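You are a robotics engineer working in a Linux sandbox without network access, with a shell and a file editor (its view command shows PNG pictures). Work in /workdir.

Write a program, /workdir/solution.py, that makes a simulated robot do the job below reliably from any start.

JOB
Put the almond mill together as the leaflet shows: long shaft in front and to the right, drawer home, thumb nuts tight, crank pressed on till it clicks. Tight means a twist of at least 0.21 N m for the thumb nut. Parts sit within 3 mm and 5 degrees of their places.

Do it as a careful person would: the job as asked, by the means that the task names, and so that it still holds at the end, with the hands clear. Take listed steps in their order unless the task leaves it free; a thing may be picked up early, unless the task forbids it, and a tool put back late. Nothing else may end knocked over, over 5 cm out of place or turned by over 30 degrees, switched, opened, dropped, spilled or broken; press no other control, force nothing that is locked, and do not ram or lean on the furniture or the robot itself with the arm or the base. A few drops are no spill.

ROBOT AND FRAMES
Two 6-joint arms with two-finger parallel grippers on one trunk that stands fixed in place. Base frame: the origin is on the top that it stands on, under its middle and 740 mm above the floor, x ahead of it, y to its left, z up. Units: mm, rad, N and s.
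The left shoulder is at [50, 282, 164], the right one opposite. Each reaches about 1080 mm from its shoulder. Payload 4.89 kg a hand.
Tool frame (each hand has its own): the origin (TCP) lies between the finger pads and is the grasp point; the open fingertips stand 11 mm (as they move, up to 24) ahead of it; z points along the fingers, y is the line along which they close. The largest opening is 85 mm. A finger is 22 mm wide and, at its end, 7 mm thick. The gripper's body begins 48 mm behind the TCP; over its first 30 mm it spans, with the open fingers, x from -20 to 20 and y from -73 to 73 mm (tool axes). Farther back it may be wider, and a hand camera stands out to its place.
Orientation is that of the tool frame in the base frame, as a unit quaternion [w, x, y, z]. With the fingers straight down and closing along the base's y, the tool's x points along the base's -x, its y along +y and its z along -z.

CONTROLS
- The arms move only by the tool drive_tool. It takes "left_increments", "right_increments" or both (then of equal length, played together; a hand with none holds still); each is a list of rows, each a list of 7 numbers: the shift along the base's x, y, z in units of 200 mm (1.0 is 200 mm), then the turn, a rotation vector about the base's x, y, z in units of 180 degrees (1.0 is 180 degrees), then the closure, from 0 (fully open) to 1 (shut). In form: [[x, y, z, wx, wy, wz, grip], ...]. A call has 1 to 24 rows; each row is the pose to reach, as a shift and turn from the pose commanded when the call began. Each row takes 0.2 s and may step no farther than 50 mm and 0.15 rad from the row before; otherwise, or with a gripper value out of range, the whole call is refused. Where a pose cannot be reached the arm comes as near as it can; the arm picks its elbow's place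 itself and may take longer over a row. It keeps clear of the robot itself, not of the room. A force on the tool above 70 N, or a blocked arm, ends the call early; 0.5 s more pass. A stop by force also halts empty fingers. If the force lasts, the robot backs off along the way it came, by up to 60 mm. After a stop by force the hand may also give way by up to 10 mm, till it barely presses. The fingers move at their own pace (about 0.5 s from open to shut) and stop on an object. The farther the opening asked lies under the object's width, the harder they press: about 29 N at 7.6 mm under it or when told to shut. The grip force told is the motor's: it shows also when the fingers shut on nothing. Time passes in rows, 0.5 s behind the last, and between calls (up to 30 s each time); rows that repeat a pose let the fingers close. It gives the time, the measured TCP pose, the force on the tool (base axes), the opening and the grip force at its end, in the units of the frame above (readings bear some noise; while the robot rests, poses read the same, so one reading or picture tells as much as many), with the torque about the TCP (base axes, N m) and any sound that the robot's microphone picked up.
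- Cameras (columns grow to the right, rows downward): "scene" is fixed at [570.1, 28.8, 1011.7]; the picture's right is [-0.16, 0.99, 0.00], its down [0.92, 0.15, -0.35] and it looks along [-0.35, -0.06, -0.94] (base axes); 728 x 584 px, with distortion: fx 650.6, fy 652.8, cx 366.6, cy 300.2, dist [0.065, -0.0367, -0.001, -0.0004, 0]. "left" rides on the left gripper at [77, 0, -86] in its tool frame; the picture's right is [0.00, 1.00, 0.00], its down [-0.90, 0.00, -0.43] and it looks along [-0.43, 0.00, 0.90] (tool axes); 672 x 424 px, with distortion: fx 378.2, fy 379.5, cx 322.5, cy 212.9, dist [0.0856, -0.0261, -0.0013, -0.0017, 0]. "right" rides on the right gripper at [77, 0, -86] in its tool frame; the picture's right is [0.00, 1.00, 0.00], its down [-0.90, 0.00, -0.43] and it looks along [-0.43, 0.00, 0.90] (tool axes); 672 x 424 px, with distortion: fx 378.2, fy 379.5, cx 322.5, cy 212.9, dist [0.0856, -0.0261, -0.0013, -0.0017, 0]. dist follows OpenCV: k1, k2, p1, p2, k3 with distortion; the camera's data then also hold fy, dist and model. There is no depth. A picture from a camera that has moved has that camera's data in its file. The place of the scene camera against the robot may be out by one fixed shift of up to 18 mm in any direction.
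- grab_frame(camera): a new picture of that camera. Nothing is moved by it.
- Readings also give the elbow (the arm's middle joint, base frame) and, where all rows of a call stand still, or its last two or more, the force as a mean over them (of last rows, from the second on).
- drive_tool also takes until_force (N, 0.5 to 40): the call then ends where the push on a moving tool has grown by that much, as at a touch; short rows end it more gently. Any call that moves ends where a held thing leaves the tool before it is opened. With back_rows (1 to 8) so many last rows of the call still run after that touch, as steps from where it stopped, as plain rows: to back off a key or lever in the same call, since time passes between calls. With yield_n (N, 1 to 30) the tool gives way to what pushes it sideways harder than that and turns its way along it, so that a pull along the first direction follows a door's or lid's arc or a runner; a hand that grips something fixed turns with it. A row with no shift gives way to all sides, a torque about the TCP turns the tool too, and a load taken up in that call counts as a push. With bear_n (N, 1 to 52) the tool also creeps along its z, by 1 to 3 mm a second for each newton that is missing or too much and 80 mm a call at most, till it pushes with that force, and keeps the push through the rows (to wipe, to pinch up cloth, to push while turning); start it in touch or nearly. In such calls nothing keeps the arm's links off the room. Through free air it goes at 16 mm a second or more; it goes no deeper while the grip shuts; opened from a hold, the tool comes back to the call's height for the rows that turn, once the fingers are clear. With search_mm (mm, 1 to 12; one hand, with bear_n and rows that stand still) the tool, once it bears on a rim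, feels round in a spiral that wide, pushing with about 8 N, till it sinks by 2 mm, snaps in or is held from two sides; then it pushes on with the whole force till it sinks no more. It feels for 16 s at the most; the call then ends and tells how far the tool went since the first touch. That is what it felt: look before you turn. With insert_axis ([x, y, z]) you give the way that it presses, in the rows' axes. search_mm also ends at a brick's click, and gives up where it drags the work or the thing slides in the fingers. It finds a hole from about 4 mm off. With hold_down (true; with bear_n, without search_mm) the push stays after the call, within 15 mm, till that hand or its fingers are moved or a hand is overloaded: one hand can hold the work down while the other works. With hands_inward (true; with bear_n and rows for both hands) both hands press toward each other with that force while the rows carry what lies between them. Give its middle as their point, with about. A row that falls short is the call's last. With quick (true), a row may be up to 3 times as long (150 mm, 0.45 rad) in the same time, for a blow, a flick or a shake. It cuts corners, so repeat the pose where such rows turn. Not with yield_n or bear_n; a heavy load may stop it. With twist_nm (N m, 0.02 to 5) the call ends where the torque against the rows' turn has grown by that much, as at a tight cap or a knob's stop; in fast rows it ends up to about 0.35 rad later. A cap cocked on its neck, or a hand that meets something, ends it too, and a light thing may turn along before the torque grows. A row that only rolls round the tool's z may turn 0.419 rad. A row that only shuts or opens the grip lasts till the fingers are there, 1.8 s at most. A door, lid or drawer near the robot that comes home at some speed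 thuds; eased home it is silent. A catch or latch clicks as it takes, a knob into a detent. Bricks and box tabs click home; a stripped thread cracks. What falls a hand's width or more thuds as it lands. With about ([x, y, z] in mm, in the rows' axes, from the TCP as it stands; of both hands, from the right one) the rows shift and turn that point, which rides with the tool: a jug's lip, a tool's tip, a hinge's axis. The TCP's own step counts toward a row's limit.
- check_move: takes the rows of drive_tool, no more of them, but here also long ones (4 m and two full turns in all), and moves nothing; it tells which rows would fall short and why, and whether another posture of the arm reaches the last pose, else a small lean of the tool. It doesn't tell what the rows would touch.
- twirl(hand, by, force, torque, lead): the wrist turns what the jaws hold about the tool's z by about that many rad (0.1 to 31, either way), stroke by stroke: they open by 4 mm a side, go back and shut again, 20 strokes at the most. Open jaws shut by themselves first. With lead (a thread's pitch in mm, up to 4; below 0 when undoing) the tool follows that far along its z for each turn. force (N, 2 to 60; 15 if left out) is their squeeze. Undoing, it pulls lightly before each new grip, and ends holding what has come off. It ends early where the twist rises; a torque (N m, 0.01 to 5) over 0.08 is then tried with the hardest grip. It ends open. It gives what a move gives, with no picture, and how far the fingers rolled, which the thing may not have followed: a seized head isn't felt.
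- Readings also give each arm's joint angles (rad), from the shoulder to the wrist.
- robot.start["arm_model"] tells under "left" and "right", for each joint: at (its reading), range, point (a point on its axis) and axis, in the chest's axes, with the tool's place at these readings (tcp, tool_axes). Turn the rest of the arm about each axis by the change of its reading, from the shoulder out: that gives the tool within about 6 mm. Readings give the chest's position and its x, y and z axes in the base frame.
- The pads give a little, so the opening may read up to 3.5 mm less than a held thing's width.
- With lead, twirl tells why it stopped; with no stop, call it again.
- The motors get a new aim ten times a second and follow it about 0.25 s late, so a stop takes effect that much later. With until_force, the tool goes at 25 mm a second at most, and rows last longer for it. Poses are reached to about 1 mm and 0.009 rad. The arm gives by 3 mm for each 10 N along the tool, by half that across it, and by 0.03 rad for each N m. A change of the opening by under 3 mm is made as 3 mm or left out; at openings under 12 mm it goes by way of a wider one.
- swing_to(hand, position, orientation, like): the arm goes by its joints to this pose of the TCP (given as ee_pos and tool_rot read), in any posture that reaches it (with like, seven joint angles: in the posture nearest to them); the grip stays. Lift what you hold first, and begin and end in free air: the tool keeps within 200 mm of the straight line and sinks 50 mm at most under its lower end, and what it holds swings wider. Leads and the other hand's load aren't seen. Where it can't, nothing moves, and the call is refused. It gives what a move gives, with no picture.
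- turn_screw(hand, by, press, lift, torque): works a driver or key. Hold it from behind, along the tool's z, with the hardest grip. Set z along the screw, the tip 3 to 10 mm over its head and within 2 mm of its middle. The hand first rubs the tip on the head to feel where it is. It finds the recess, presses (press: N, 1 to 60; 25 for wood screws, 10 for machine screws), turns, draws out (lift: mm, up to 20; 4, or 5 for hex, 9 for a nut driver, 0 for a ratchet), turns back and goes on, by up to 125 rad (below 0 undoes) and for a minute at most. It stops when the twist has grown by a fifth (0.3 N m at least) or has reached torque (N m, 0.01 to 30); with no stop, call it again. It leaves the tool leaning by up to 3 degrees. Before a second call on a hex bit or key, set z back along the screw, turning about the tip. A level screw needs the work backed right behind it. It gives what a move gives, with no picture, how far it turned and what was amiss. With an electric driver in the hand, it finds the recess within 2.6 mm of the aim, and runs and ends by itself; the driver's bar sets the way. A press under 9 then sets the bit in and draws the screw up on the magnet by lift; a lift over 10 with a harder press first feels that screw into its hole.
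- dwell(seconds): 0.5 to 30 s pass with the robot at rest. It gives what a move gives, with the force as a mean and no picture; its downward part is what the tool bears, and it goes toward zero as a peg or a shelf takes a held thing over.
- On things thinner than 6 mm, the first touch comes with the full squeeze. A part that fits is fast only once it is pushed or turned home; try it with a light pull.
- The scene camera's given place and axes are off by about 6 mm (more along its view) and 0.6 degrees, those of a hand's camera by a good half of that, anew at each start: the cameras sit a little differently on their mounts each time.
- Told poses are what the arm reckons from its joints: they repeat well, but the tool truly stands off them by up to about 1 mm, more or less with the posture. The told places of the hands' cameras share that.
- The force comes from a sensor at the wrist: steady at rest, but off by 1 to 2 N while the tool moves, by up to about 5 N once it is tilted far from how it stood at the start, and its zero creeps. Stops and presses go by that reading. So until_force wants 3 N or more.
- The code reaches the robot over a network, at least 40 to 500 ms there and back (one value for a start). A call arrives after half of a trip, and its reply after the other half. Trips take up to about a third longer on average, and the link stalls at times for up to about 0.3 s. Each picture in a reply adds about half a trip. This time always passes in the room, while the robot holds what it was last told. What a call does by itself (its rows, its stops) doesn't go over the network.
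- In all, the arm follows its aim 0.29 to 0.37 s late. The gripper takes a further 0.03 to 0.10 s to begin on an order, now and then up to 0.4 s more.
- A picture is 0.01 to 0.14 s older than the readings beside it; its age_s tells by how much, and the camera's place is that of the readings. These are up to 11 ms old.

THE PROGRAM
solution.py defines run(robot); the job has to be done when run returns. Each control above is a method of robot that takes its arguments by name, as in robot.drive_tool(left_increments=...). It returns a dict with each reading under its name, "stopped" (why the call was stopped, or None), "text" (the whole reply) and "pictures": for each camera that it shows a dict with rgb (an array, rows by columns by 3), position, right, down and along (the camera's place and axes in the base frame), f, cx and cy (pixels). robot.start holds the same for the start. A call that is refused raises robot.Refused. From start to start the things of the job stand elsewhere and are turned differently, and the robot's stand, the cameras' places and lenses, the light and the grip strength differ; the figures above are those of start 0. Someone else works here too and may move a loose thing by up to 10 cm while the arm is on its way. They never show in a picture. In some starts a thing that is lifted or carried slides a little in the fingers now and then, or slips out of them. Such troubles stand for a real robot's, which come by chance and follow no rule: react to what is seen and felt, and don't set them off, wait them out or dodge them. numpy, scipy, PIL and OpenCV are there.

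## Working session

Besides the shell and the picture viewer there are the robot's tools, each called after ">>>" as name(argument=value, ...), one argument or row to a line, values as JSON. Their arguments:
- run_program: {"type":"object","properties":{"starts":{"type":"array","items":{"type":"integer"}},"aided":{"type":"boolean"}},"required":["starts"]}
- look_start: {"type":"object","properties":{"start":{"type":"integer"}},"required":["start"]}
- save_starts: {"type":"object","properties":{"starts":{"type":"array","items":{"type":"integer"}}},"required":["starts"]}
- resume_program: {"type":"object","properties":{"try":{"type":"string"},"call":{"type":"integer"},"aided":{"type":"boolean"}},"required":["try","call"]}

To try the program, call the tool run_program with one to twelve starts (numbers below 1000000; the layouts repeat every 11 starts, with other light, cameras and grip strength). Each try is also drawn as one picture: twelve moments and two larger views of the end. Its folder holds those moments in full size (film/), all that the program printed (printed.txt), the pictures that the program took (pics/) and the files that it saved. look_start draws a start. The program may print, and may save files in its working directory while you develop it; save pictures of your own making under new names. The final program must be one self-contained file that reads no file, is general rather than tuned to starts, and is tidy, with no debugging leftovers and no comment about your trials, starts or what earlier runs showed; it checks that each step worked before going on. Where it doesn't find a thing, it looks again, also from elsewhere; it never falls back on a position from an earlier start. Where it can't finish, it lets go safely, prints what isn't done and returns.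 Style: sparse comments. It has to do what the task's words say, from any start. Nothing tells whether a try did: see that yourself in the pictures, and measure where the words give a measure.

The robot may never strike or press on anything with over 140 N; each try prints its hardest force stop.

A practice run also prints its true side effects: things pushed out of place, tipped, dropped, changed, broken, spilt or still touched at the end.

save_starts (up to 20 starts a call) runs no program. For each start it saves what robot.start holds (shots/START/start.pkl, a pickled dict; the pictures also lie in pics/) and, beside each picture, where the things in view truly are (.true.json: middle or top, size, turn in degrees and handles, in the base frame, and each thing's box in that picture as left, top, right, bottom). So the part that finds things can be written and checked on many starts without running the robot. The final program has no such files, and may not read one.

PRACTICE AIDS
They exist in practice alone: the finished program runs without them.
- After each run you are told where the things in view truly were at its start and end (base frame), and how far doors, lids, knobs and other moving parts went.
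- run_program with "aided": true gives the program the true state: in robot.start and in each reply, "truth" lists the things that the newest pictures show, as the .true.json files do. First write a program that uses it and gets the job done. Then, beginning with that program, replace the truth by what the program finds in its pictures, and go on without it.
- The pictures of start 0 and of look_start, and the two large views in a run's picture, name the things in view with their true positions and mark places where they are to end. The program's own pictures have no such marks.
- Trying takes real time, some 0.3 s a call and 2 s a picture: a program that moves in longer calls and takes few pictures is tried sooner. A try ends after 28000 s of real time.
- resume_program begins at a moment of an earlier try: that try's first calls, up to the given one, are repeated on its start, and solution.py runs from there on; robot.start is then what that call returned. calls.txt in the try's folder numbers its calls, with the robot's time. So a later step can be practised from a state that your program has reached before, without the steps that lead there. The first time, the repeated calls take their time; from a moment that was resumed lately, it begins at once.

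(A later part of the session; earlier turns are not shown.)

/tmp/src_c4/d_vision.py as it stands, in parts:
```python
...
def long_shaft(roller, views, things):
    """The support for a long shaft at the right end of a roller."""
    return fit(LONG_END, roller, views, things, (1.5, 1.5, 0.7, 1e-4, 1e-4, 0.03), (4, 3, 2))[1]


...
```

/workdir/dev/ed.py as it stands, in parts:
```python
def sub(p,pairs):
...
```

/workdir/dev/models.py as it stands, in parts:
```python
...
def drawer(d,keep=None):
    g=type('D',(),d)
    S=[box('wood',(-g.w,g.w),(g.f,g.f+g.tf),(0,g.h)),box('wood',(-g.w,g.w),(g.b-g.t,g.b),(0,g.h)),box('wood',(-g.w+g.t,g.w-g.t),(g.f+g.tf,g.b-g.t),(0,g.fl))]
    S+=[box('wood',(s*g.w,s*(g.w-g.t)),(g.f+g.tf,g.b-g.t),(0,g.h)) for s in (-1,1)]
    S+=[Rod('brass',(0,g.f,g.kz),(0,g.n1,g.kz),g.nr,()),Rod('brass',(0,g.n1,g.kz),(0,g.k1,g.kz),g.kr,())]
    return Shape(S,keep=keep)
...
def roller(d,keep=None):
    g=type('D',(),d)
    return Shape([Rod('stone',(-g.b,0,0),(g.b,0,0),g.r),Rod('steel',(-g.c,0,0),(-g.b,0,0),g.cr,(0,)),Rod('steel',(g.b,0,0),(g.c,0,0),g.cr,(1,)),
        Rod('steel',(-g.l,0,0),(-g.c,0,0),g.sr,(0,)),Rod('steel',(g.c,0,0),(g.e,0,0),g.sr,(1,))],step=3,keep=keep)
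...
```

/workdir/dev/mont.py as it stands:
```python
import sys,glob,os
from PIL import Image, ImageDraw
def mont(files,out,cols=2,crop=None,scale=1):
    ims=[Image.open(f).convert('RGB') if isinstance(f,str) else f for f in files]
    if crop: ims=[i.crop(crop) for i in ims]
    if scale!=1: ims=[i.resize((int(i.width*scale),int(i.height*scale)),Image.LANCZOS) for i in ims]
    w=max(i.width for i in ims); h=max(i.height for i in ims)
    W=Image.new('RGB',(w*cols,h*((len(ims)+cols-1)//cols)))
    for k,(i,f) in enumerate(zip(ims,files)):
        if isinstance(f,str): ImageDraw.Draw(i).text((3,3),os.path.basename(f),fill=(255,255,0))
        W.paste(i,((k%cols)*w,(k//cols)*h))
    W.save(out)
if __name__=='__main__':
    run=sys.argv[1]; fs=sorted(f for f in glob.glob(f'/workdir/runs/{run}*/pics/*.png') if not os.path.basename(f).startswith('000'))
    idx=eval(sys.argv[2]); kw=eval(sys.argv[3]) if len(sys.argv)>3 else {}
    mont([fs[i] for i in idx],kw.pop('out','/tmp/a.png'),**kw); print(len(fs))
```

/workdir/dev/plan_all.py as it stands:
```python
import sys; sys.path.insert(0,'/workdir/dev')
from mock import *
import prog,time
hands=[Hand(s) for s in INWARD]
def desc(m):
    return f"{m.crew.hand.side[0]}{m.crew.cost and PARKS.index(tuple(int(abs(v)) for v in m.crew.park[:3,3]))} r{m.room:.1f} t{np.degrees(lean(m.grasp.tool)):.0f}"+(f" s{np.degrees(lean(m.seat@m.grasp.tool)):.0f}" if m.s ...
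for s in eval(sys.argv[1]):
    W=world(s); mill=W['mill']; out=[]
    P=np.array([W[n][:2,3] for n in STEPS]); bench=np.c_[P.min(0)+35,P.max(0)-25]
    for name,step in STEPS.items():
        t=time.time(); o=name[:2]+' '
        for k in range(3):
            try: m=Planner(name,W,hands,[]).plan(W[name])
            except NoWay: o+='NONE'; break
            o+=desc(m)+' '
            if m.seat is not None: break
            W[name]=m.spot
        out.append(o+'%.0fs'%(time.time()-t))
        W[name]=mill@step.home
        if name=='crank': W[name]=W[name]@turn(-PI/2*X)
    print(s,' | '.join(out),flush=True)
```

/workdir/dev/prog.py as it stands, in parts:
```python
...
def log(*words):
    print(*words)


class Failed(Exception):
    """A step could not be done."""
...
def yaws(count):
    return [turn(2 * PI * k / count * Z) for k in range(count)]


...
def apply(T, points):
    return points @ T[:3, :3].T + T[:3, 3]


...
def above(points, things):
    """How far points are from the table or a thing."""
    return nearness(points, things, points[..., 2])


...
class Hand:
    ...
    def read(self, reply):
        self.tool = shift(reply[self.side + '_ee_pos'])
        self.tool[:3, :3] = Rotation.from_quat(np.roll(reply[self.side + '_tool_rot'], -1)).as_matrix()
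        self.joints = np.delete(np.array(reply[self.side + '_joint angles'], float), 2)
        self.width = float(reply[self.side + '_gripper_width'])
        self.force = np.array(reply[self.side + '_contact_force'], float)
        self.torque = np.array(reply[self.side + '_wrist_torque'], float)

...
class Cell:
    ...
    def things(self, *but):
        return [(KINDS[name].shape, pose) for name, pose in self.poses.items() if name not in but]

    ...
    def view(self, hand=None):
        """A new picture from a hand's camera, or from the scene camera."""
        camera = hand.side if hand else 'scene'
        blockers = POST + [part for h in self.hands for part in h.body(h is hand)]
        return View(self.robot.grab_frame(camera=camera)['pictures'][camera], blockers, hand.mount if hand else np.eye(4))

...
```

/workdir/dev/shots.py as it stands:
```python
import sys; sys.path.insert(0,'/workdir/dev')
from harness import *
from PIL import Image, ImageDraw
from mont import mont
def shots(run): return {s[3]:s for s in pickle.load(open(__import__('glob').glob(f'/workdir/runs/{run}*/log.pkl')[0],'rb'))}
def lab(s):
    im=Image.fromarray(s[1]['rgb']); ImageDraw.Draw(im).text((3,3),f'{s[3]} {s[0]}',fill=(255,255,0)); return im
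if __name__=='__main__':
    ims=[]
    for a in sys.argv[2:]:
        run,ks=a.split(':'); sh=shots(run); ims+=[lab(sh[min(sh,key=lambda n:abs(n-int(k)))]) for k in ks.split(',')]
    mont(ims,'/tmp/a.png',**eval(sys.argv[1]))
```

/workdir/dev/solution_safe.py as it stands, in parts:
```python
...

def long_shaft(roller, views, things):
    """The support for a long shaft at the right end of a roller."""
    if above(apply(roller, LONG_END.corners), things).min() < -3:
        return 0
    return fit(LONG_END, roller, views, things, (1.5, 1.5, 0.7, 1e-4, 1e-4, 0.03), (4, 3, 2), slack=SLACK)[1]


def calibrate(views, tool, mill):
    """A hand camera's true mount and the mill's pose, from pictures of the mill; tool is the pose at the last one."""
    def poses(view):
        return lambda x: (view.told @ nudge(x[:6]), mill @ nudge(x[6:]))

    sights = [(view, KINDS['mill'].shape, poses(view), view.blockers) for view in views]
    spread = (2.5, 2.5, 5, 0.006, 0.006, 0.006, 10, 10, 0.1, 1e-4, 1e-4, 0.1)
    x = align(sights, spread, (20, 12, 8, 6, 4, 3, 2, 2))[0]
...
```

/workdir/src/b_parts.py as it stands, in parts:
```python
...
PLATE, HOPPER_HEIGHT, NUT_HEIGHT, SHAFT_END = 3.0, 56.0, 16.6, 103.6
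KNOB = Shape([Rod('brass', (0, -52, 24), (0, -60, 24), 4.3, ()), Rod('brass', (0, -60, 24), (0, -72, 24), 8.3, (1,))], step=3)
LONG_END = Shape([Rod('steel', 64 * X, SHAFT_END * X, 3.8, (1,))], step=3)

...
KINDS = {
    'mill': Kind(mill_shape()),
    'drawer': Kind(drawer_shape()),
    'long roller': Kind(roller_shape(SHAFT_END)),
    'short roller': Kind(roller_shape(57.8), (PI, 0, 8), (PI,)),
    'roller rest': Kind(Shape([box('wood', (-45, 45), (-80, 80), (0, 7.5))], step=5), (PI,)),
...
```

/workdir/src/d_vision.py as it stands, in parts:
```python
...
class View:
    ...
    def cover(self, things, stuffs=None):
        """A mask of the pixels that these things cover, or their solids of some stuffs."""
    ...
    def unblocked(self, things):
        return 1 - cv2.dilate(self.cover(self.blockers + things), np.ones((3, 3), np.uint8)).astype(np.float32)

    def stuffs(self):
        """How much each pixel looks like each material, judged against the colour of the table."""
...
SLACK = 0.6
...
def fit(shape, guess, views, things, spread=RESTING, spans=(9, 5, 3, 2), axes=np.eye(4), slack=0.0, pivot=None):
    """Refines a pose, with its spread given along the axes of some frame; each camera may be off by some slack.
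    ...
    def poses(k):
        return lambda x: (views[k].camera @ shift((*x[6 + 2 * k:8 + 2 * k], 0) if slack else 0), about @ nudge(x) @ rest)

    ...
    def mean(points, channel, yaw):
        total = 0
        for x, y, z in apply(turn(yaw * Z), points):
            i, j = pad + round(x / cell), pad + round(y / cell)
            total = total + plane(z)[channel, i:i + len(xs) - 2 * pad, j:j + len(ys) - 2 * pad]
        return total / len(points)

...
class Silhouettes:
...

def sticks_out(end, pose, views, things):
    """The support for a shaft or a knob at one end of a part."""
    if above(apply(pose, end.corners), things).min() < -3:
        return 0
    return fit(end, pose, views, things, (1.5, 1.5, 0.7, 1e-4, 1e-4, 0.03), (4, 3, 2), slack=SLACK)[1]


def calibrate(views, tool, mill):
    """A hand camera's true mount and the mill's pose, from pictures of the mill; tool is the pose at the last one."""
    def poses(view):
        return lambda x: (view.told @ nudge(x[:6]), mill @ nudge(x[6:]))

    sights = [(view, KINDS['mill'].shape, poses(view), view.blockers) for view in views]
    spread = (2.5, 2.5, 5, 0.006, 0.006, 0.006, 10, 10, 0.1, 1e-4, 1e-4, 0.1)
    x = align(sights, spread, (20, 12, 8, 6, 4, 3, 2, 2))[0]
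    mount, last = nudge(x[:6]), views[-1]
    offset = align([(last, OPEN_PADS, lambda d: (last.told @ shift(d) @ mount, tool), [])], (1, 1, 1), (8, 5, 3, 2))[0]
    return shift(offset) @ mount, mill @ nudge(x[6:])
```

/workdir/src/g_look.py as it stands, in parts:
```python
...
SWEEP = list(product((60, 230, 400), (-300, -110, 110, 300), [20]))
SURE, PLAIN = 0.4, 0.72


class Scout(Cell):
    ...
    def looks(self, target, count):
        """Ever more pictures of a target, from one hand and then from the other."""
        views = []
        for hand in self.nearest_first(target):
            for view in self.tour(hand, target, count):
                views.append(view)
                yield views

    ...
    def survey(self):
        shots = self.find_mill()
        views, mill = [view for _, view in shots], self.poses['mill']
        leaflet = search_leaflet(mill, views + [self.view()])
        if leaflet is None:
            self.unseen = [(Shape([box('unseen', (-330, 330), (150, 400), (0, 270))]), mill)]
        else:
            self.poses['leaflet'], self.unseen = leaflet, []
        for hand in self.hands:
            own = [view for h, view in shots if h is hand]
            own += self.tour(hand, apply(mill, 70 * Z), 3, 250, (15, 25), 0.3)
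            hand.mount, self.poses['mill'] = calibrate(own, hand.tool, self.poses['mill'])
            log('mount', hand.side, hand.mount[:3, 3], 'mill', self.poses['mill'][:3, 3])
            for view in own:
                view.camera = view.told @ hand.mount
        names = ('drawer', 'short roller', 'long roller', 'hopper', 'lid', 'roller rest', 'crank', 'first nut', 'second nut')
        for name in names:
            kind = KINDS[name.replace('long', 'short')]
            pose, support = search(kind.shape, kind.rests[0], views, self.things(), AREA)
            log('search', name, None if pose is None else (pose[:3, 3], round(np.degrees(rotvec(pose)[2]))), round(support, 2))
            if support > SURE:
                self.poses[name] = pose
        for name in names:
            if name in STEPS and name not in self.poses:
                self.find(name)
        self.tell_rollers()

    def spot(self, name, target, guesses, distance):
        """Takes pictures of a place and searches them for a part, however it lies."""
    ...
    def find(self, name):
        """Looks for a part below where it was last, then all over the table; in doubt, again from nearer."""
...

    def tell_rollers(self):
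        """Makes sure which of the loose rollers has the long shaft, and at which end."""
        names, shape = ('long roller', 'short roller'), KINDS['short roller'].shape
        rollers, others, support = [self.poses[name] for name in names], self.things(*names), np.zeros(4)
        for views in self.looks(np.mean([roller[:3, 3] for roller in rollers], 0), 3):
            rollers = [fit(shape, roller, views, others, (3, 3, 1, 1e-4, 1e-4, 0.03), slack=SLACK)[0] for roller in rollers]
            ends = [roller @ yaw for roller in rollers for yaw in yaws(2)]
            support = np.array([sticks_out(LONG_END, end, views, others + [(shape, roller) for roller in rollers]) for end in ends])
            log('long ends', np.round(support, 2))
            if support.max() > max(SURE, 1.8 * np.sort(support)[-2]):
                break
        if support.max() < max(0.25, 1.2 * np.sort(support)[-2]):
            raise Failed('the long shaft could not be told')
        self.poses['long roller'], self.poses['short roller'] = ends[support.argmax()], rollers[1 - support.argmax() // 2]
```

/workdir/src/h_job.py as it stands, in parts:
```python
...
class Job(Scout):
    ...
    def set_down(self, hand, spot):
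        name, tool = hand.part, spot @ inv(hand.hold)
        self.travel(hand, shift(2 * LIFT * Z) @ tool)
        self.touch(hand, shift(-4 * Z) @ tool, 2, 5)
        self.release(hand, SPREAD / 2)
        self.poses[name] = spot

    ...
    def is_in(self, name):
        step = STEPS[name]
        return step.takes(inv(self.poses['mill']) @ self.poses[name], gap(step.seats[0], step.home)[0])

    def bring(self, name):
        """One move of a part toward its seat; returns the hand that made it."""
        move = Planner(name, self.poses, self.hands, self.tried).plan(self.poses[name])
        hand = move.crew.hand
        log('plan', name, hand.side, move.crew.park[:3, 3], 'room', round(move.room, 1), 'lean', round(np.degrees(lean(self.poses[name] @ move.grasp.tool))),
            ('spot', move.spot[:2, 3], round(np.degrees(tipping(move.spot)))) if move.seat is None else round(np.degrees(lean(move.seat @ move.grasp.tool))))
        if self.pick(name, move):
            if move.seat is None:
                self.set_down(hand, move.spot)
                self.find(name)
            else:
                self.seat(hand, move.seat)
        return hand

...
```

```bash
cd /workdir && cat > /tmp/e.py <<'EOF'
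import sys; sys.path.insert(0,'dev')
from ed import sub
sub('b_parts.py',[("8.3, (1,))], step=3)\nLONG_END","8.3, ())])\nLONG_END")])
sub('d_vision.py',[(("def sticks_out(","def calibrate("),'''def long_shaft(roller, views, things):
    """The support for a long shaft at the right end of a roller."""
    if above(apply(roller, LONG_END.corners), things).min() < -3:
        return 0
    return fit(LONG_END, roller, views, things, (1.5, 1.5, 0.7, 1e-4, 1e-4, 0.03), (4, 3, 2), slack=SLACK)[1]


def brass_knob(drawer, views, _):
    """The support for a knob at the front end of the drawer."""
    masks = [view.cover([(KNOB, drawer)]) * view.unblocked([]) for view in views]
    return 2 * max((view.stuffs()['brass'] * mask).sum() / (mask.sum() + 20) for view, mask in zip(views, masks))


''')])
s=open('src/g_look.py').read()
s=s[:s.index("    def tell_rollers")]+'''    def tell_ends(self, *names):
        """Makes sure which of these like parts is the first one named, and which way round it lies."""
        shape, others = KINDS[names[0].replace('long', 'short')].shape, self.things(*names)
        parts, support = [self.poses[name] for name in names], np.zeros(2)
        for views in self.looks(np.mean([part[:3, 3] for part in parts], 0), 3):
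            parts = [fit(shape, part, views, others, (3, 3, 1, 1e-4, 1e-4, 0.03), slack=SLACK)[0] for part in parts]
            ends = [part @ yaw for part in parts for yaw in yaws(2)]
            support = np.array([ENDS[names[0]](end, views, others + [(shape, part) for part in parts]) for end in ends])
            log('ends', names[0], np.round(support, 2))
            if support.max() > max(SURE, 1.8 * np.sort(support)[-2]):
                break
        if support.max() < max(0.25, 1.2 * np.sort(support)[-2]):
            raise Failed(f'the ends of the {names[0]} could not be told apart')
        del parts[support.argmax() // 2]
        self.poses.update(zip(names, [ends[support.argmax()]] + parts))

    def find_again(self, name):
        self.find(name)
        if name in ENDS:
            self.tell_ends(name)


'''
s=s.replace("        self.tell_rollers()\n","        self.tell_ends('long roller', 'short roller')\n        self.tell_ends('drawer')\n")
s=s.replace("SURE, PLAIN = 0.4, 0.72\n","ENDS = {'drawer': brass_knob, 'long roller': long_shaft}\nSURE, PLAIN = 0.4, 0.72\n")
open('src/g_look.py','w').write(s)
sub('h_job.py',[("""                    self.find(name)
                    if name == 'long roller' and not self.is_in(name):
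                        self.tell_rollers()
""","""                    self.find_again(name)
"""),("""                self.set_down(hand, move.spot)
                self.find(name)""","""                self.set_down(hand, move.spot)
                self.find_again(name)""")])
EOF
python3 /tmp/e.py && python3 dev/build.py && sed -n '/^def long_shaft/,/^def calibrate/p' src/d_vision.py | tail -8; (OMP_NUM_THREADS=1 timeout 560 python3 dev/plan_all.py "range(0,6)" > /tmp/p0.txt & OMP_NUM_THREADS=1 timeout 560 python3 dev/plan_all.py "range(6,11)" > /tmp/p1.txt; wait; cat /tmp/p0.txt /tmp/p1.txt)
```

```text
def brass_knob(drawer, views, _):
    """The support for a knob at the front end of the drawer."""
    masks = [view.cover([(KNOB, drawer)]) * view.unblocked([]) for view in views]
    return 2 * max((view.stuffs()['brass'] * mask).sum() / (mask.sum() + 20) for view, mask in zip(views, masks))


def calibrate(views, tool, mill):
0 dr r0.0 r5.0 t0 s0 0s | lo l0.0 r5.0 t20 s0 0s | sh l0.0 r4.1 t50 s10 0s | ho r0.0 r5.0 t10 s10 0s | fi l0.0 r5.0 t0 s0 0s | se l0.0 r5.0 t0 s0 0s | cr l0.0 r5.0 t10 s40 1s | li r0.0 r5.0 t0 s0 0s
1 dr l0.0 r5.0 t0 s0 0s | lo r0.0 r5.0 t30 s10 0s | sh r0.0 r5.0 t0 s0 0s | ho l0.0 r5.0 t0 s0 0s | fi r0.0 r5.0 t15 s15 0s | se r0.0 r5.0 t0 s0 0s | cr r0.0 r3.1 t40 s70 3s | li l0.0 r5.0 t15 s15 0s
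2 dr l0.0 r5.0 t0 s0 0s | lo r0.0 r5.0 t10 s10 0s | sh r0.0 r5.0 t0 s0 0s | ho l0.0 r5.0 t0 s0 0s | fi r0.0 r5.0 t30 s30 1s | se r0.0 r5.0 t0 s0 0s | cr r0.0 r3.1 t40 s70 3s | li l0.0 r5.0 t30 s30 1s
3 dr r0.0 r5.0 t0 s0 1s | lo l0.0 r5.0 t20 s0 0s | sh l0.0 r5.0 t40 s0 0s | ho r0.0 r5.0 t0 s0 0s | fi r0.0 r5.0 t15 s15 0s | se l0.0 r5.0 t0 s0 0s | cr l0.0 r5.0 t0 s30 0s | li r0.0 r5.0 t15 s15 1s
4 dr l0.0 r5.0 t0 s0 0s | lo r0.0 r5.0 t20 s0 0s | sh r0.0 r5.0 t0 s0 0s | ho l0.0 r5.0 t10 s10 0s | fi r0.0 r5.0 t0 s0 0s | se r0.0 r5.0 t0 s0 0s | cr r0.0 r4.6 t30 s60 3s | li l0.0 r5.0 t30 s30 1s
5 dr l0.0 r5.0 t0 s0 0s | lo r0.0 r5.0 t10 s10 0s | sh r0.0 r5.0 t0 s0 0s | ho l0.0 r5.0 t10 s10 0s | fi r0.0 r5.0 t0 s0 0s | se r0.0 r5.0 t15 s15 1s | cr r0.0 r4.9 t30 ->[  50. -165.] r0.0 r5.0 t20 s35 16s | li l0.0 r5.0 t15 s15 0s
6 dr l0.0 r5.0 t0 s0 0s | lo r0.0 r5.0 t10 s10 0s | sh r0.0 r5.0 t0 s0 0s | ho l0.0 r5.0 t0 s0 0s | fi r0.0 r5.0 t15 s15 0s | se r0.0 r5.0 t0 s0 0s | cr l2 r3.6 t20 s35 3s | li l0.0 r5.0 t30 s30 1s
7 dr l0.0 r5.0 t10 s10 0s | lo r0.0 r5.0 t10 s10 0s | sh r0.0 r5.0 t0 s0 0s | ho l0.0 r5.0 t0 s0 0s | fi r0.0 r5.0 t15 s15 0s | se r0.0 r5.0 t0 s0 0s | cr l3 r4.6 t30 s0 1s | li l0.0 r5.0 t30 s30 1s
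8 dr l0.0 r5.0 t0 s0 0s | lo r0.0 r5.0 t0 s0 0s | sh r0.0 r5.0 t0 s0 0s | ho l0.0 r5.0 t0 s0 0s | fi r0.0 r5.0 t15 s15 0s | se r0.0 r5.0 t0 s0 0s | cr r0.0 r4.6 t20 ->[ 140. -165.] r0.0 r5.0 t10 s40 5s | li l0.0 r5.0 t30 s30 1s
9 dr l0.0 r4.4 t0 s0 0s | lo r0.0 r5.0 t10 s10 0s | sh r0.0 r5.0 t0 s0 0s | ho l0.0 r5.0 t0 s0 0s | fi r0.0 r5.0 t15 s15 0s | se r0.0 r5.0 t15 s15 0s | cr r0.0 r4.6 t20 ->[  50. -165.] r0.0 r5.0 t10 s40 4s | li l0.0 r5.0 t30 s30 1s
10 dr l0.0 r5.0 t0 s0 0s | lo r0.0 r5.0 t10 s10 0s | sh r0.0 r5.0 t0 s0 0s | ho l0.0 r5.0 t0 s0 0s | fi r0.0 r5.0 t15 s15 0s | se r0.0 r5.0 t0 s0 0s | cr r0.0 r3.1 t40 s70 3s | li l0.0 r5.0 t30 s30 1s
```

```bash
cd /workdir && cp dev/driver_plain.py solution.py && cat solution.py
```

```text
import sys; sys.path.insert(0,'/workdir/dev')
from harness import full
def run(robot):
    full(robot)
```

>>> run_program(
  starts=[45,46,47,48,49,50,51,52,53,54,55],
)

```text
start 45: the program ran to its end; ended at 852 s after 430 calls; force stops 0; side effects: none; picture: runs/044_start45/film.png
truly, at the start (base frame, mm): flour drawer middle [88.0, 171.0, 21.0], turned -90.0 degrees; short shaft roller middle [278.0, -147.0, 30.0], turned -10.0 degrees; long shaft roller middle [191.0, -152.0, 30.0], turned 4.0 degrees; mill hopper middle [290.0, 158.0, 28.0], turned -155.0 degrees; hopper lid middle [216.0, 338.0, 17.0], turned -122.0 degrees; thumb nut middle [-2.0, -77.0, 9.0], turned -88.0 degrees; thumb nut middle [47.0, -84.0, 9.0], turned -101.0 degrees; mill crank middle [62.0, -278.0, 9.0], turned -21.0 degrees; leaflet middle [499.0, 94.0, 133.0], turned -91.0 degrees
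truly, at the end (base frame, mm): flour drawer middle [205.0, 11.0, 29.0], turned -90.0 degrees; long shaft roller middle [192.0, -12.0, 98.0], turned -180.0 degrees; mill hopper middle [215.0, 9.0, 153.0], turned 89.0 degrees; hopper lid middle [215.0, 9.0, 191.0], turned 89.0 degrees; thumb nut middle [215.0, -58.0, 137.0], turned 160.0 degrees; thumb nut middle [215.0, 78.0, 137.0], turned 152.0 degrees; mill crank middle [192.0, -110.0, 68.0], turned 179.0 degrees; leaflet middle [499.0, 94.0, 133.0], turned -91.0 degrees; roller rest middle [237.0, -138.0, 7.0], turned -102.0 degrees; gun barrel middle [280.0, -580.0, 45.0], turned -90.0 degrees; round nozzle middle [175.0, -524.0, 22.0], turned -90.0 degrees; nozzle block middle [175.0, -560.0, 11.0], turned -90.0 degrees; star nozzle middle [175.0, -596.0, 22.0], turned -90.0 degrees
Trying again: the drawer slipped out of the hand.
The almond mill is together.

start 46: the program ran to its end; ended at 1666 s after 468 calls; force stops 0; side effects: none; picture: runs/044_start46/film.png
truly, at the start (base frame, mm): flour drawer middle [34.0, 133.0, 21.0], turned -97.0 degrees; short shaft roller middle [322.0, -226.0, 30.0], turned 6.0 degrees; long shaft roller middle [241.0, -257.0, 30.0], turned 21.0 degrees; mill hopper middle [288.0, 217.0, 28.0], turned -125.0 degrees; hopper lid middle [128.0, 292.0, 17.0], turned 161.0 degrees; thumb nut middle [173.0, -90.0, 9.0], turned -73.0 degrees; thumb nut middle [3.0, -131.0, 9.0], turned -32.0 degrees; mill crank middle [60.0, -288.0, 9.0], turned -28.0 degrees; leaflet middle [502.0, 28.0, 133.0], turned -85.0 degrees
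truly, at the end (base frame, mm): flour drawer middle [205.0, 11.0, 29.0], turned -90.0 degrees; short shaft roller middle [237.0, 9.0, 98.0], turned 180.0 degrees; long shaft roller middle [192.0, -12.0, 98.0], turned -180.0 degrees; mill hopper middle [216.0, 9.0, 153.0], turned 90.0 degrees; hopper lid middle [152.0, 248.0, 17.0], turned 140.0 degrees; thumb nut middle [215.0, -58.0, 137.0], turned 21.0 degrees; thumb nut middle [215.0, 78.0, 137.0], turned -115.0 degrees; mill crank middle [191.0, -110.0, 68.0], turned 179.0 degrees; roller rest middle [281.0, -230.0, 7.0], turned -85.0 degrees; leaflet middle [502.0, 28.0, 133.0], turned -85.0 degrees; gun barrel middle [280.0, -580.0, 45.0], turned -90.0 degrees; round nozzle middle [175.0, -524.0, 22.0], turned -90.0 degrees; nozzle block middle [175.0, -560.0, 11.0], turned -90.0 degrees; star nozzle middle [175.0, -596.0, 22.0], turned -90.0 degrees
Trying again: the fingers missed the first nut.
Trying again: the first nut slipped out of the hand.
Trying again: the lid slipped out of the hand.
Trying again: the left arm has no free way.
Trying again: the left arm has no free way.
Trying again: the left arm has no free way.
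Trying again: the left arm has no free way.
Trying again: the left arm has no free way.
Trying again: the left arm has no free way.
Trying again: the left arm has no free way.
Trying again: the left arm has no free way.
Trying again: the left arm has no free way.
Trying again: the left arm has no free way.
Trying again: the left arm has no free way.
Stopped: the lid could not be put in.
While leaving: the left arm has no free way.
Not done: lid.

start 47: the program ran to its end; ended at 1052 s after 570 calls; force stops 0; side effects: none; picture: runs/044_start47/film.png
truly, at the start (base frame, mm): flour drawer middle [315.0, -81.0, 21.0], turned 80.0 degrees; short shaft roller middle [61.0, 232.0, 30.0], turned 171.0 degrees; long shaft roller middle [148.0, 241.0, 30.0], turned -174.0 degrees; mill hopper middle [41.0, -168.0, 28.0], turned 104.0 degrees; hopper lid middle [243.0, -233.0, 17.0], turned -13.0 degrees; thumb nut middle [187.0, -78.0, 9.0], turned 29.0 degrees; thumb nut middle [300.0, 84.0, 9.0], turned -28.0 degrees; mill crank middle [316.0, 263.0, 9.0], turned 167.0 degrees
truly, at the end (base frame, mm): flour drawer middle [145.0, 39.0, 29.0], turned 90.0 degrees; short shaft roller middle [112.0, 40.0, 98.0], turned 0.0 degrees; long shaft roller middle [158.0, 62.0, 98.0], turned 0.0 degrees; mill hopper middle [135.0, 41.0, 153.0], turned 89.0 degrees; hopper lid middle [135.0, 41.0, 191.0], turned -91.0 degrees; thumb nut middle [135.0, -28.0, 137.0], turned 91.0 degrees; thumb nut middle [135.0, 108.0, 137.0], turned 44.0 degrees; mill crank middle [158.0, 159.0, 68.0], turned -6.0 degrees; roller rest middle [103.0, 225.0, 7.0], turned 80.0 degrees; round nozzle middle [175.0, 574.0, 22.0], turned 90.0 degrees
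Trying again: the fingers missed the lid.
The almond mill is together.

start 48: the program ran to its end; ended at 772 s after 400 calls; force stops 0; side effects: none; picture: runs/044_start48/film.png
truly, at the start (base frame, mm): flour drawer middle [45.0, 130.0, 21.0], turned -60.0 degrees; short shaft roller middle [250.0, -199.0, 30.0], turned 2.0 degrees; long shaft roller middle [166.0, -224.0, 30.0], turned 17.0 degrees; mill hopper middle [226.0, 232.0, 28.0], turned -116.0 degrees; hopper lid middle [23.0, 293.0, 17.0], turned -127.0 degrees; thumb nut middle [91.0, -115.0, 9.0], turned -64.0 degrees; thumb nut middle [37.0, -125.0, 9.0], turned -57.0 degrees; mill crank middle [19.0, -271.0, 9.0], turned -30.0 degrees; leaflet middle [440.0, 22.0, 133.0], turned -96.0 degrees
truly, at the end (base frame, mm): flour drawer middle [155.0, 11.0, 29.0], turned -90.0 degrees; long shaft roller middle [142.0, -13.0, 98.0], turned 180.0 degrees; mill hopper middle [164.0, 9.0, 153.0], turned 90.0 degrees; hopper lid middle [164.0, 12.0, 195.0], turned 93.0 degrees; thumb nut middle [165.0, -58.0, 137.0], turned -180.0 degrees; thumb nut middle [165.0, 78.0, 137.0], turned -172.0 degrees; mill crank middle [141.0, -110.0, 68.0], turned 180.0 degrees; roller rest middle [208.0, -200.0, 7.0], turned -89.0 degrees; leaflet middle [440.0, 22.0, 133.0], turned -96.0 degrees; gun barrel middle [230.0, -580.0, 45.0], turned -90.0 degrees
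The almond mill is together.

start 49: the program ran to its end; ended at 1074 s after 483 calls; force stops 0; side effects: none; picture: runs/044_start49/film.png
truly, at the start (base frame, mm): flour drawer middle [239.0, 114.0, 21.0], turned -14.0 degrees; short shaft roller middle [309.0, -210.0, 30.0], turned 5.0 degrees; long shaft roller middle [226.0, -238.0, 30.0], turned 19.0 degrees; mill hopper middle [261.0, 325.0, 28.0], turned 65.0 degrees; hopper lid middle [17.0, 255.0, 17.0], turned -5.0 degrees; thumb nut middle [128.0, -162.0, 9.0], turned -61.0 degrees; thumb nut middle [14.0, -177.0, 9.0], turned -88.0 degrees; leaflet middle [507.0, -31.0, 133.0], turned -88.0 degrees; roller rest middle [267.0, -213.0, 7.0], turned -87.0 degrees
truly, at the end (base frame, mm): flour drawer middle [205.0, -39.0, 29.0], turned -90.0 degrees; short shaft roller middle [237.0, -40.0, 98.0], turned -1.0 degrees; long shaft roller middle [192.0, -62.0, 98.0], turned -180.0 degrees; mill hopper middle [215.0, -41.0, 153.0], turned -90.0 degrees; hopper lid middle [215.0, -41.0, 191.0], turned -90.0 degrees; thumb nut middle [215.0, 28.0, 137.0], turned 172.0 degrees; thumb nut middle [215.0, -108.0, 137.0], turned 152.0 degrees; mill crank middle [191.0, -159.0, 68.0], turned 180.0 degrees; roller rest middle [267.0, -213.0, 7.0], turned -87.0 degrees; leaflet middle [507.0, -31.0, 133.0], turned -88.0 degrees; round nozzle middle [175.0, -574.0, 22.0], turned -90.0 degrees; gun barrel middle [280.0, -630.0, 45.0], turned -90.0 degrees
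Trying again: the first nut slipped out of the hand.
The almond mill is together.

start 50: the program ran to its end; ended at 1495 s after 615 calls; force stops 0; side effects: none; picture: runs/044_start50/film.png
truly, at the start (base frame, mm): flour drawer middle [34.0, 127.0, 21.0], turned -92.0 degrees; short shaft roller middle [271.0, -194.0, 30.0], turned -3.0 degrees; long shaft roller middle [185.0, -211.0, 30.0], turned 12.0 degrees; mill hopper middle [341.0, 305.0, 28.0], turned 138.0 degrees; hopper lid middle [84.0, 261.0, 17.0], turned 86.0 degrees; thumb nut middle [164.0, -49.0, 9.0], turned -115.0 degrees; thumb nut middle [80.0, -150.0, 9.0], turned -122.0 degrees; mill crank middle [66.0, -246.0, 9.0], turned 1.0 degrees; leaflet middle [449.0, -38.0, 133.0], turned -92.0 degrees; roller rest middle [229.0, -191.0, 7.0], turned -94.0 degrees
truly, at the end (base frame, mm): flour drawer middle [205.0, 60.0, 29.0], turned -89.0 degrees; short shaft roller middle [237.0, 60.0, 98.0], turned 0.0 degrees; long shaft roller middle [192.0, 37.0, 98.0], turned 1.0 degrees; mill hopper middle [216.0, 59.0, 153.0], turned -90.0 degrees; hopper lid middle [84.0, 261.0, 17.0], turned 86.0 degrees; thumb nut middle [215.0, -8.0, 137.0], turned 158.0 degrees; thumb nut middle [215.0, 128.0, 137.0], turned 112.0 degrees; mill crank middle [66.0, -246.0, 9.0], turned 1.0 degrees; roller rest middle [229.0, -191.0, 7.0], turned -94.0 degrees; gun barrel middle [280.0, -530.0, 45.0], turned -90.0 degrees; round nozzle middle [175.0, -474.0, 22.0], turned -90.0 degrees; leaflet middle [449.0, -38.0, 133.0], turned -92.0 degrees; nozzle block middle [175.0, -510.0, 11.0], turned -90.0 degrees; star nozzle middle [175.0, -546.0, 22.0], turned -90.0 degrees
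Trying again: the left arm has no free way.
Trying again: the left arm has no free way.
Trying again: the left arm has no free way.
Trying again: the left arm has no free way.
Trying again: the left arm has no free way.
Trying again: the left arm has no free way.
Trying again: the left arm has no free way.
Trying again: the left arm has no free way.
Trying again: the left arm has no free way.
Trying again: the left arm has no free way.
Trying again: the left arm has no free way.
Trying again: the left arm has no free way.
Stopped: the crank could not be put in.
Not done: crank, lid.

start 51: the program ran to its end; ended at 1035 s after 607 calls; force stops 0; side effects: none; picture: runs/044_start51/film.png
truly, at the start (base frame, mm): flour drawer middle [61.0, 141.0, 21.0], turned -58.0 degrees; short shaft roller middle [311.0, -146.0, 30.0], turned -10.0 degrees; long shaft roller middle [224.0, -153.0, 30.0], turned 5.0 degrees; mill hopper middle [281.0, 166.0, 28.0], turned -63.0 degrees; hopper lid middle [44.0, 260.0, 17.0], turned 97.0 degrees; thumb nut middle [52.0, -66.0, 9.0], turned 72.0 degrees; thumb nut middle [116.0, -118.0, 9.0], turned 142.0 degrees; mill crank middle [125.0, -297.0, 9.0], turned 13.0 degrees; leaflet middle [498.0, -49.0, 133.0], turned -85.0 degrees
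truly, at the end (base frame, mm): flour drawer middle [205.0, 10.0, 29.0], turned -90.0 degrees; short shaft roller middle [237.0, 11.0, 98.0], turned -180.0 degrees; long shaft roller middle [192.0, -12.0, 98.0], turned -180.0 degrees; mill hopper middle [214.0, 10.0, 153.0], turned 89.0 degrees; hopper lid middle [215.0, 9.0, 191.0], turned 89.0 degrees; thumb nut middle [215.0, 78.0, 137.0], turned 104.0 degrees; thumb nut middle [215.0, -58.0, 137.0], turned 21.0 degrees; mill crank middle [192.0, -109.0, 68.0], turned 50.0 degrees; roller rest middle [270.0, -138.0, 7.0], turned -101.0 degrees; leaflet middle [498.0, -49.0, 133.0], turned -85.0 degrees; gun barrel middle [280.0, -580.0, 45.0], turned -90.0 degrees; round nozzle middle [175.0, -524.0, 22.0], turned -90.0 degrees; nozzle block middle [175.0, -560.0, 11.0], turned -90.0 degrees; star nozzle middle [175.0, -596.0, 22.0], turned -90.0 degrees
The almond mill is together.

start 52: the program ran to its end; ended at 863 s after 447 calls; force stops 0; side effects: none; picture: runs/044_start52/film.png
truly, at the start (base frame, mm): flour drawer middle [110.0, 135.0, 21.0], turned -79.0 degrees; short shaft roller middle [332.0, -192.0, 30.0], turned -2.0 degrees; long shaft roller middle [247.0, -210.0, 30.0], turned 13.0 degrees; mill hopper middle [274.0, 242.0, 28.0], turned 84.0 degrees; thumb nut middle [147.0, -224.0, 9.0], turned -22.0 degrees; thumb nut middle [103.0, -103.0, 9.0], turned 102.0 degrees; mill crank middle [140.0, -305.0, 9.0], turned -26.0 degrees; leaflet middle [515.0, 70.0, 133.0], turned -91.0 degrees; roller rest middle [290.0, -189.0, 7.0], turned -93.0 degrees
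truly, at the end (base frame, mm): flour drawer middle [205.0, 11.0, 29.0], turned -90.0 degrees; long shaft roller middle [192.0, -12.0, 98.0], turned -180.0 degrees; mill hopper middle [215.0, 10.0, 153.0], turned -90.0 degrees; hopper lid middle [215.0, 10.0, 191.0], turned -90.0 degrees; thumb nut middle [215.0, 78.0, 137.0], turned -137.0 degrees; thumb nut middle [215.0, -58.0, 137.0], turned -13.0 degrees; mill crank middle [191.0, -109.0, 68.0], turned 179.0 degrees; roller rest middle [290.0, -189.0, 7.0], turned -93.0 degrees; leaflet middle [515.0, 70.0, 133.0], turned -91.0 degrees; gun barrel middle [280.0, -580.0, 45.0], turned -90.0 degrees; round nozzle middle [175.0, -524.0, 22.0], turned -90.0 degrees; nozzle block middle [175.0, -560.0, 11.0], turned -90.0 degrees; star nozzle middle [175.0, -596.0, 22.0], turned -90.0 degrees
The almond mill is together.

start 53: the program ran to its end; ended at 857 s after 434 calls; force stops 0; side effects: none; picture: runs/044_start53/film.png
truly, at the start (base frame, mm): flour drawer middle [48.0, 173.0, 21.0], turned -93.0 degrees; short shaft roller middle [310.0, -240.0, 30.0], turned -7.0 degrees; long shaft roller middle [224.0, -251.0, 30.0], turned 8.0 degrees; mill hopper middle [297.0, 191.0, 28.0], turned 61.0 degrees; hopper lid middle [124.0, 294.0, 17.0], turned 168.0 degrees; thumb nut middle [130.0, -172.0, 9.0], turned 19.0 degrees; thumb nut middle [186.0, -133.0, 9.0], turned -78.0 degrees; mill crank middle [84.0, -274.0, 9.0], turned -4.0 degrees; leaflet middle [499.0, 14.0, 133.0], turned -87.0 degrees
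truly, at the end (base frame, mm): flour drawer middle [205.0, 10.0, 29.0], turned -90.0 degrees; long shaft roller middle [192.0, -13.0, 98.0], turned -180.0 degrees; mill hopper middle [215.0, 11.0, 153.0], turned -90.0 degrees; hopper lid middle [216.0, 11.0, 191.0], turned 90.0 degrees; thumb nut middle [215.0, -58.0, 137.0], turned -95.0 degrees; thumb nut middle [215.0, 78.0, 137.0], turned 167.0 degrees; mill crank middle [191.0, -110.0, 68.0], turned 180.0 degrees; roller rest middle [269.0, -234.0, 7.0], turned -98.0 degrees; gun barrel middle [280.0, -580.0, 45.0], turned -90.0 degrees; round nozzle middle [175.0, -524.0, 22.0], turned -90.0 degrees; leaflet middle [499.0, 14.0, 133.0], turned -87.0 degrees; nozzle block middle [175.0, -560.0, 11.0], turned -90.0 degrees; star nozzle middle [175.0, -596.0, 22.0], turned -90.0 degrees
Trying again: the fingers missed the hopper.
The almond mill is together.

start 54: the program ran to its end; ended at 935 s after 481 calls; force stops 0; side effects: none; picture: runs/044_start54/film.png
truly, at the start (base frame, mm): flour drawer middle [63.0, 124.0, 21.0], turned -67.0 degrees; short shaft roller middle [309.0, -141.0, 30.0], turned -5.0 degrees; long shaft roller middle [223.0, -154.0, 30.0], turned 9.0 degrees; mill hopper middle [300.0, 169.0, 28.0], turned 141.0 degrees; hopper lid middle [114.0, 271.0, 17.0], turned -148.0 degrees; thumb nut middle [52.0, -61.0, 9.0], turned -99.0 degrees; thumb nut middle [118.0, -121.0, 9.0], turned -77.0 degrees; mill crank middle [74.0, -263.0, 9.0], turned -29.0 degrees; leaflet middle [527.0, 53.0, 133.0], turned -89.0 degrees; roller rest middle [267.0, -136.0, 7.0], turned -96.0 degrees
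truly, at the end (base frame, mm): flour drawer middle [205.0, 10.0, 29.0], turned -90.0 degrees; short shaft roller middle [237.0, 10.0, 98.0], turned 0.0 degrees; long shaft roller middle [192.0, -12.0, 98.0], turned -180.0 degrees; mill hopper middle [216.0, 9.0, 153.0], turned -90.0 degrees; hopper lid middle [216.0, 9.0, 191.0], turned 90.0 degrees; thumb nut middle [215.0, -58.0, 137.0], turned -178.0 degrees; thumb nut middle [215.0, 78.0, 137.0], turned -176.0 degrees; mill crank middle [193.0, -109.0, 68.0], turned 5.0 degrees; roller rest middle [267.0, -136.0, 7.0], turned -96.0 degrees; gun barrel middle [280.0, -580.0, 45.0], turned -90.0 degrees; round nozzle middle [175.0, -524.0, 22.0], turned -90.0 degrees; leaflet middle [527.0, 53.0, 133.0], turned -89.0 degrees; nozzle block middle [175.0, -560.0, 11.0], turned -90.0 degrees; star nozzle middle [175.0, -596.0, 22.0], turned -90.0 degrees
Trying again: the hopper slipped out of the hand.
Trying again: the first nut slipped out of the hand.
Trying again: the lid is not where it was.
The almond mill is together.

start 55: the program ran to its end; ended at 983 s after 579 calls; force stops 0; side effects: none; picture: runs/044_start55/film.png
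truly, at the start (base frame, mm): flour drawer middle [267.0, -94.0, 21.0], turned 100.0 degrees; short shaft roller middle [34.0, 247.0, 30.0], turned 153.0 degrees; long shaft roller middle [119.0, 228.0, 30.0], turned 167.0 degrees; mill hopper middle [61.0, -168.0, 28.0], turned 105.0 degrees; hopper lid middle [314.0, -273.0, 17.0], turned 142.0 degrees; thumb nut middle [320.0, 62.0, 9.0], turned 126.0 degrees; thumb nut middle [285.0, 195.0, 9.0], turned 103.0 degrees; mill crank middle [259.0, 302.0, 9.0], turned -179.0 degrees
truly, at the end (base frame, mm): flour drawer middle [145.0, 39.0, 29.0], turned 90.0 degrees; short shaft roller middle [112.0, 40.0, 98.0], turned 0.0 degrees; long shaft roller middle [158.0, 62.0, 98.0], turned 0.0 degrees; mill hopper middle [135.0, 41.0, 153.0], turned 89.0 degrees; hopper lid middle [136.0, 41.0, 191.0], turned 88.0 degrees; thumb nut middle [135.0, 108.0, 137.0], turned -168.0 degrees; thumb nut middle [135.0, -28.0, 137.0], turned 163.0 degrees; mill crank middle [158.0, 159.0, 68.0], turned -5.0 degrees; roller rest middle [71.0, 227.0, 7.0], turned 62.0 degrees; round nozzle middle [175.0, 574.0, 22.0], turned 90.0 degrees
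Trying again: the fingers missed the hopper.
The almond mill is together.
```

```bash
cd /workdir && cp dev/solution_safe.py solution.py; tail -22 runs/044_start48/log.txt | cut -c1-230; echo; grep -n "plan lid" -A14 runs/044_start46/log.txt | cut -c1-200 | head -30; echo; grep -n "plan crank" -A3 runs/044_start50/log.txt | cut -c1-200 | head -30
```

```text
 371   press 3.0 12.3 0.5 [  1.4 -13.9   4. ] [-0.03  0.29 -0.02] 5.5 None
 372   press 4.5 16.1 0.5 [  1.5 -17.7   4.9] [-0.04  0.31 -0.03] 5.5 None
 373   [373] extra {'heard': 'snap'}
 373   press 6.0 16.6 1.4 [  1.2 -18.2   6.9] [-0.08  0.3  -0.1 ] 5.5 snap
 377 check crank [-0.58  0.49 -0.16] [-117.68    0.56   -1.59] 0.78
 377 == state crank call 377 t 699.4
 377 plan lid left [ 330. -310.  330.] room 5.0 lean 30 30
 382 glance lid 32.3 [-0.8   1.84 -0.82] 0.1 0.62
 386 glance lid 19.6 [0.47 0.77 0.14] 0.1 0.46
 386 lift aside [-15.   -25.98   0.  ]
 390   held [-0.63  1.23  0.06] [-0.29 -0.24  0.08] 0.46 0.76
 390   mill [ 1.12  0.47 -0.03] 0.84
 390   base [ 1.09 -0.45  0.49] [0.   0.08 0.03] 0.81
 392   held [-0.03  0.02  0.06] [-0.07 -0.15 -0.07] 0.76 0.75
 392   mill [0.98 0.55 0.11] 0.85
 392   base [ 1.08 -0.45  0.57] [0.   0.08 0.06] 0.83
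 396   [396] drive_tool stopped: stopped in row 2 (left hand): it sank and bears again, or is held from two sides; the commanded pose is now the measured one
 396   [396] extra {'the left tool went since the first touch': [0.8, -1.6, -2.6]}
 396 seat lid short 1.8 [0.29 1.34 1.76] [-2.2 -1.   1.2]
 399 check lid [-0.68  0.3  -0.21] [-2.04  1.58 -0.43] 0.49
 399 == state lid call 399 t 764.3
 400 PRINT The almond mill is together.

190: 435 plan lid left [ 330. -310.  330.] room 5.0 lean 30 30
191- 435 route 9.799999999999999
192- 439 glance lid 32.4 [-1.9  -1.78  0.09] 0.2 0.7
193- 443 glance lid 19.6 [ 0.91 -0.78  0.16] 0.0 0.71
194- 443 lift aside [ 15.   -25.98   0.  ]
195- 445   [445] drive_tool stopped: stopped in row 5 (left hand): the held thing left the tool; the commanded pose is now the measured one
196- 445 PRINT Trying again: the lid slipped out of the hand.
197- 446 PRINT Trying again: the left arm has no free way.
198- 448 PRINT Trying again: the left arm has no free way.
199- 450 PRINT Trying again: the left arm has no free way.
200- 452 PRINT Trying again: the left arm has no free way.
201- 454 PRINT Trying again: the left arm has no free way.
202- 456 PRINT Trying again: the left arm has no free way.
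203- 458 PRINT Trying again: the left arm has no free way.
204- 460 PRINT Trying again: the left arm has no free way.

308: 524 plan crank left [ 350. -490.  440.] room 4.2 lean 20 35
309- 526 PRINT Trying again: the left arm has no free way.
310- 533 spot crank [  64.87 -246.19    9.  ] 3 (array([  65.69, -245.47,    9.  ]), 0, -0.0) 0.83
311: 533 plan crank left [ 350. -490.  440.] room 3.9 lean 20 35
312- 534 PRINT Trying again: the left arm has no free way.
313- 541 spot crank [  65.69 -245.47    9.  ] 3 (array([  65.92, -245.45,    9.  ]), 0, -0.0) 0.84
314: 541 plan crank left [ 350. -490.  440.] room 3.7 lean 20 35
315- 542 PRINT Trying again: the left arm has no free way.
316- 549 spot crank [  65.92 -245.45    9.  ] 3 (array([  65.85, -245.54,    9.  ]), 0, -0.0) 0.85
317: 549 plan crank left [ 350. -490.  440.] room 3.7 lean 20 35
318- 550 PRINT Trying again: the left arm has no free way.
319- 557 spot crank [  65.85 -245.54    9.  ] 3 (array([  65.83, -245.39,    9.  ]), 0, -0.0) 0.83
320: 557 plan crank left [ 350. -490.  440.] room 3.8 lean 20 35
321- 558 PRINT Trying again: the left arm has no free way.
322- 565 spot crank [  65.83 -245.39    9.  ] 3 (array([  65.78, -245.4 ,    9.  ]), 0, -0.0) 0.85
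323: 565 plan crank left [ 350. -490.  440.] room 3.9 lean 20 35
324- 566 PRINT Trying again: the left arm has no free way.
325- 573 spot crank [  65.78 -245.4     9.  ] 3 (array([  65.86, -245.58,    9.  ]), 0, -0.0) 0.84
326: 573 plan crank left [ 350. -490.  440.] room 3.7 lean 20 35
327- 574 PRINT Trying again: the left arm has no free way.
328- 581 spot crank [  65.86 -245.58    9.  ] 3 (array([  65.87, -245.43,    9.  ]), 0, -0.0) 0.83
329: 581 plan crank left [ 350. -490.  440.] room 3.8 lean 20 35
330- 582 PRINT Trying again: the left arm has no free way.
331- 589 spot crank [  65.87 -245.43    9.  ] 3 (array([  65.71, -245.51,    9.  ]), 0, -0.0) 0.84
332: 589 plan crank left [ 350. -490.  440.] room 3.9 lean 20 35
333- 590 PRINT Trying again: the left arm has no free way.
334- 597 spot crank [  65.71 -245.51    9.  ] 3 (array([  65.74, -245.4 ,    9.  ]), 0, -0.0) 0.84
335: 597 plan crank left [ 350. -490.  440.] room 3.9 lean 20 35
336- 598 PRINT Trying again: the left arm has no free way.
337- 605 spot crank [  65.74 -245.4     9.  ] 3 (array([  65.83, -245.53,    9.  ]), 0, -0.0) 0.84
```

```bash
cd /workdir && OMP_NUM_THREADS=1 python3 dev/shots.py "dict(cols=2,scale=1.0)" 044_start48:386,390,392,399; sed -n 388,402p runs/044_start48/calls.txt
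```

```text
388 743.9 s drive_tool
389 745.6 s drive_tool
390 745.7 s grab_frame
391 747.0 s drive_tool
392 747.0 s grab_frame
393 748.4 s drive_tool
394 750.9 s drive_tool
395 752.5 s drive_tool
396 760.9 s drive_tool
397 762.1 s drive_tool
398 764.3 s drive_tool
399 764.4 s grab_frame
400 772.3 s drive_tool
```

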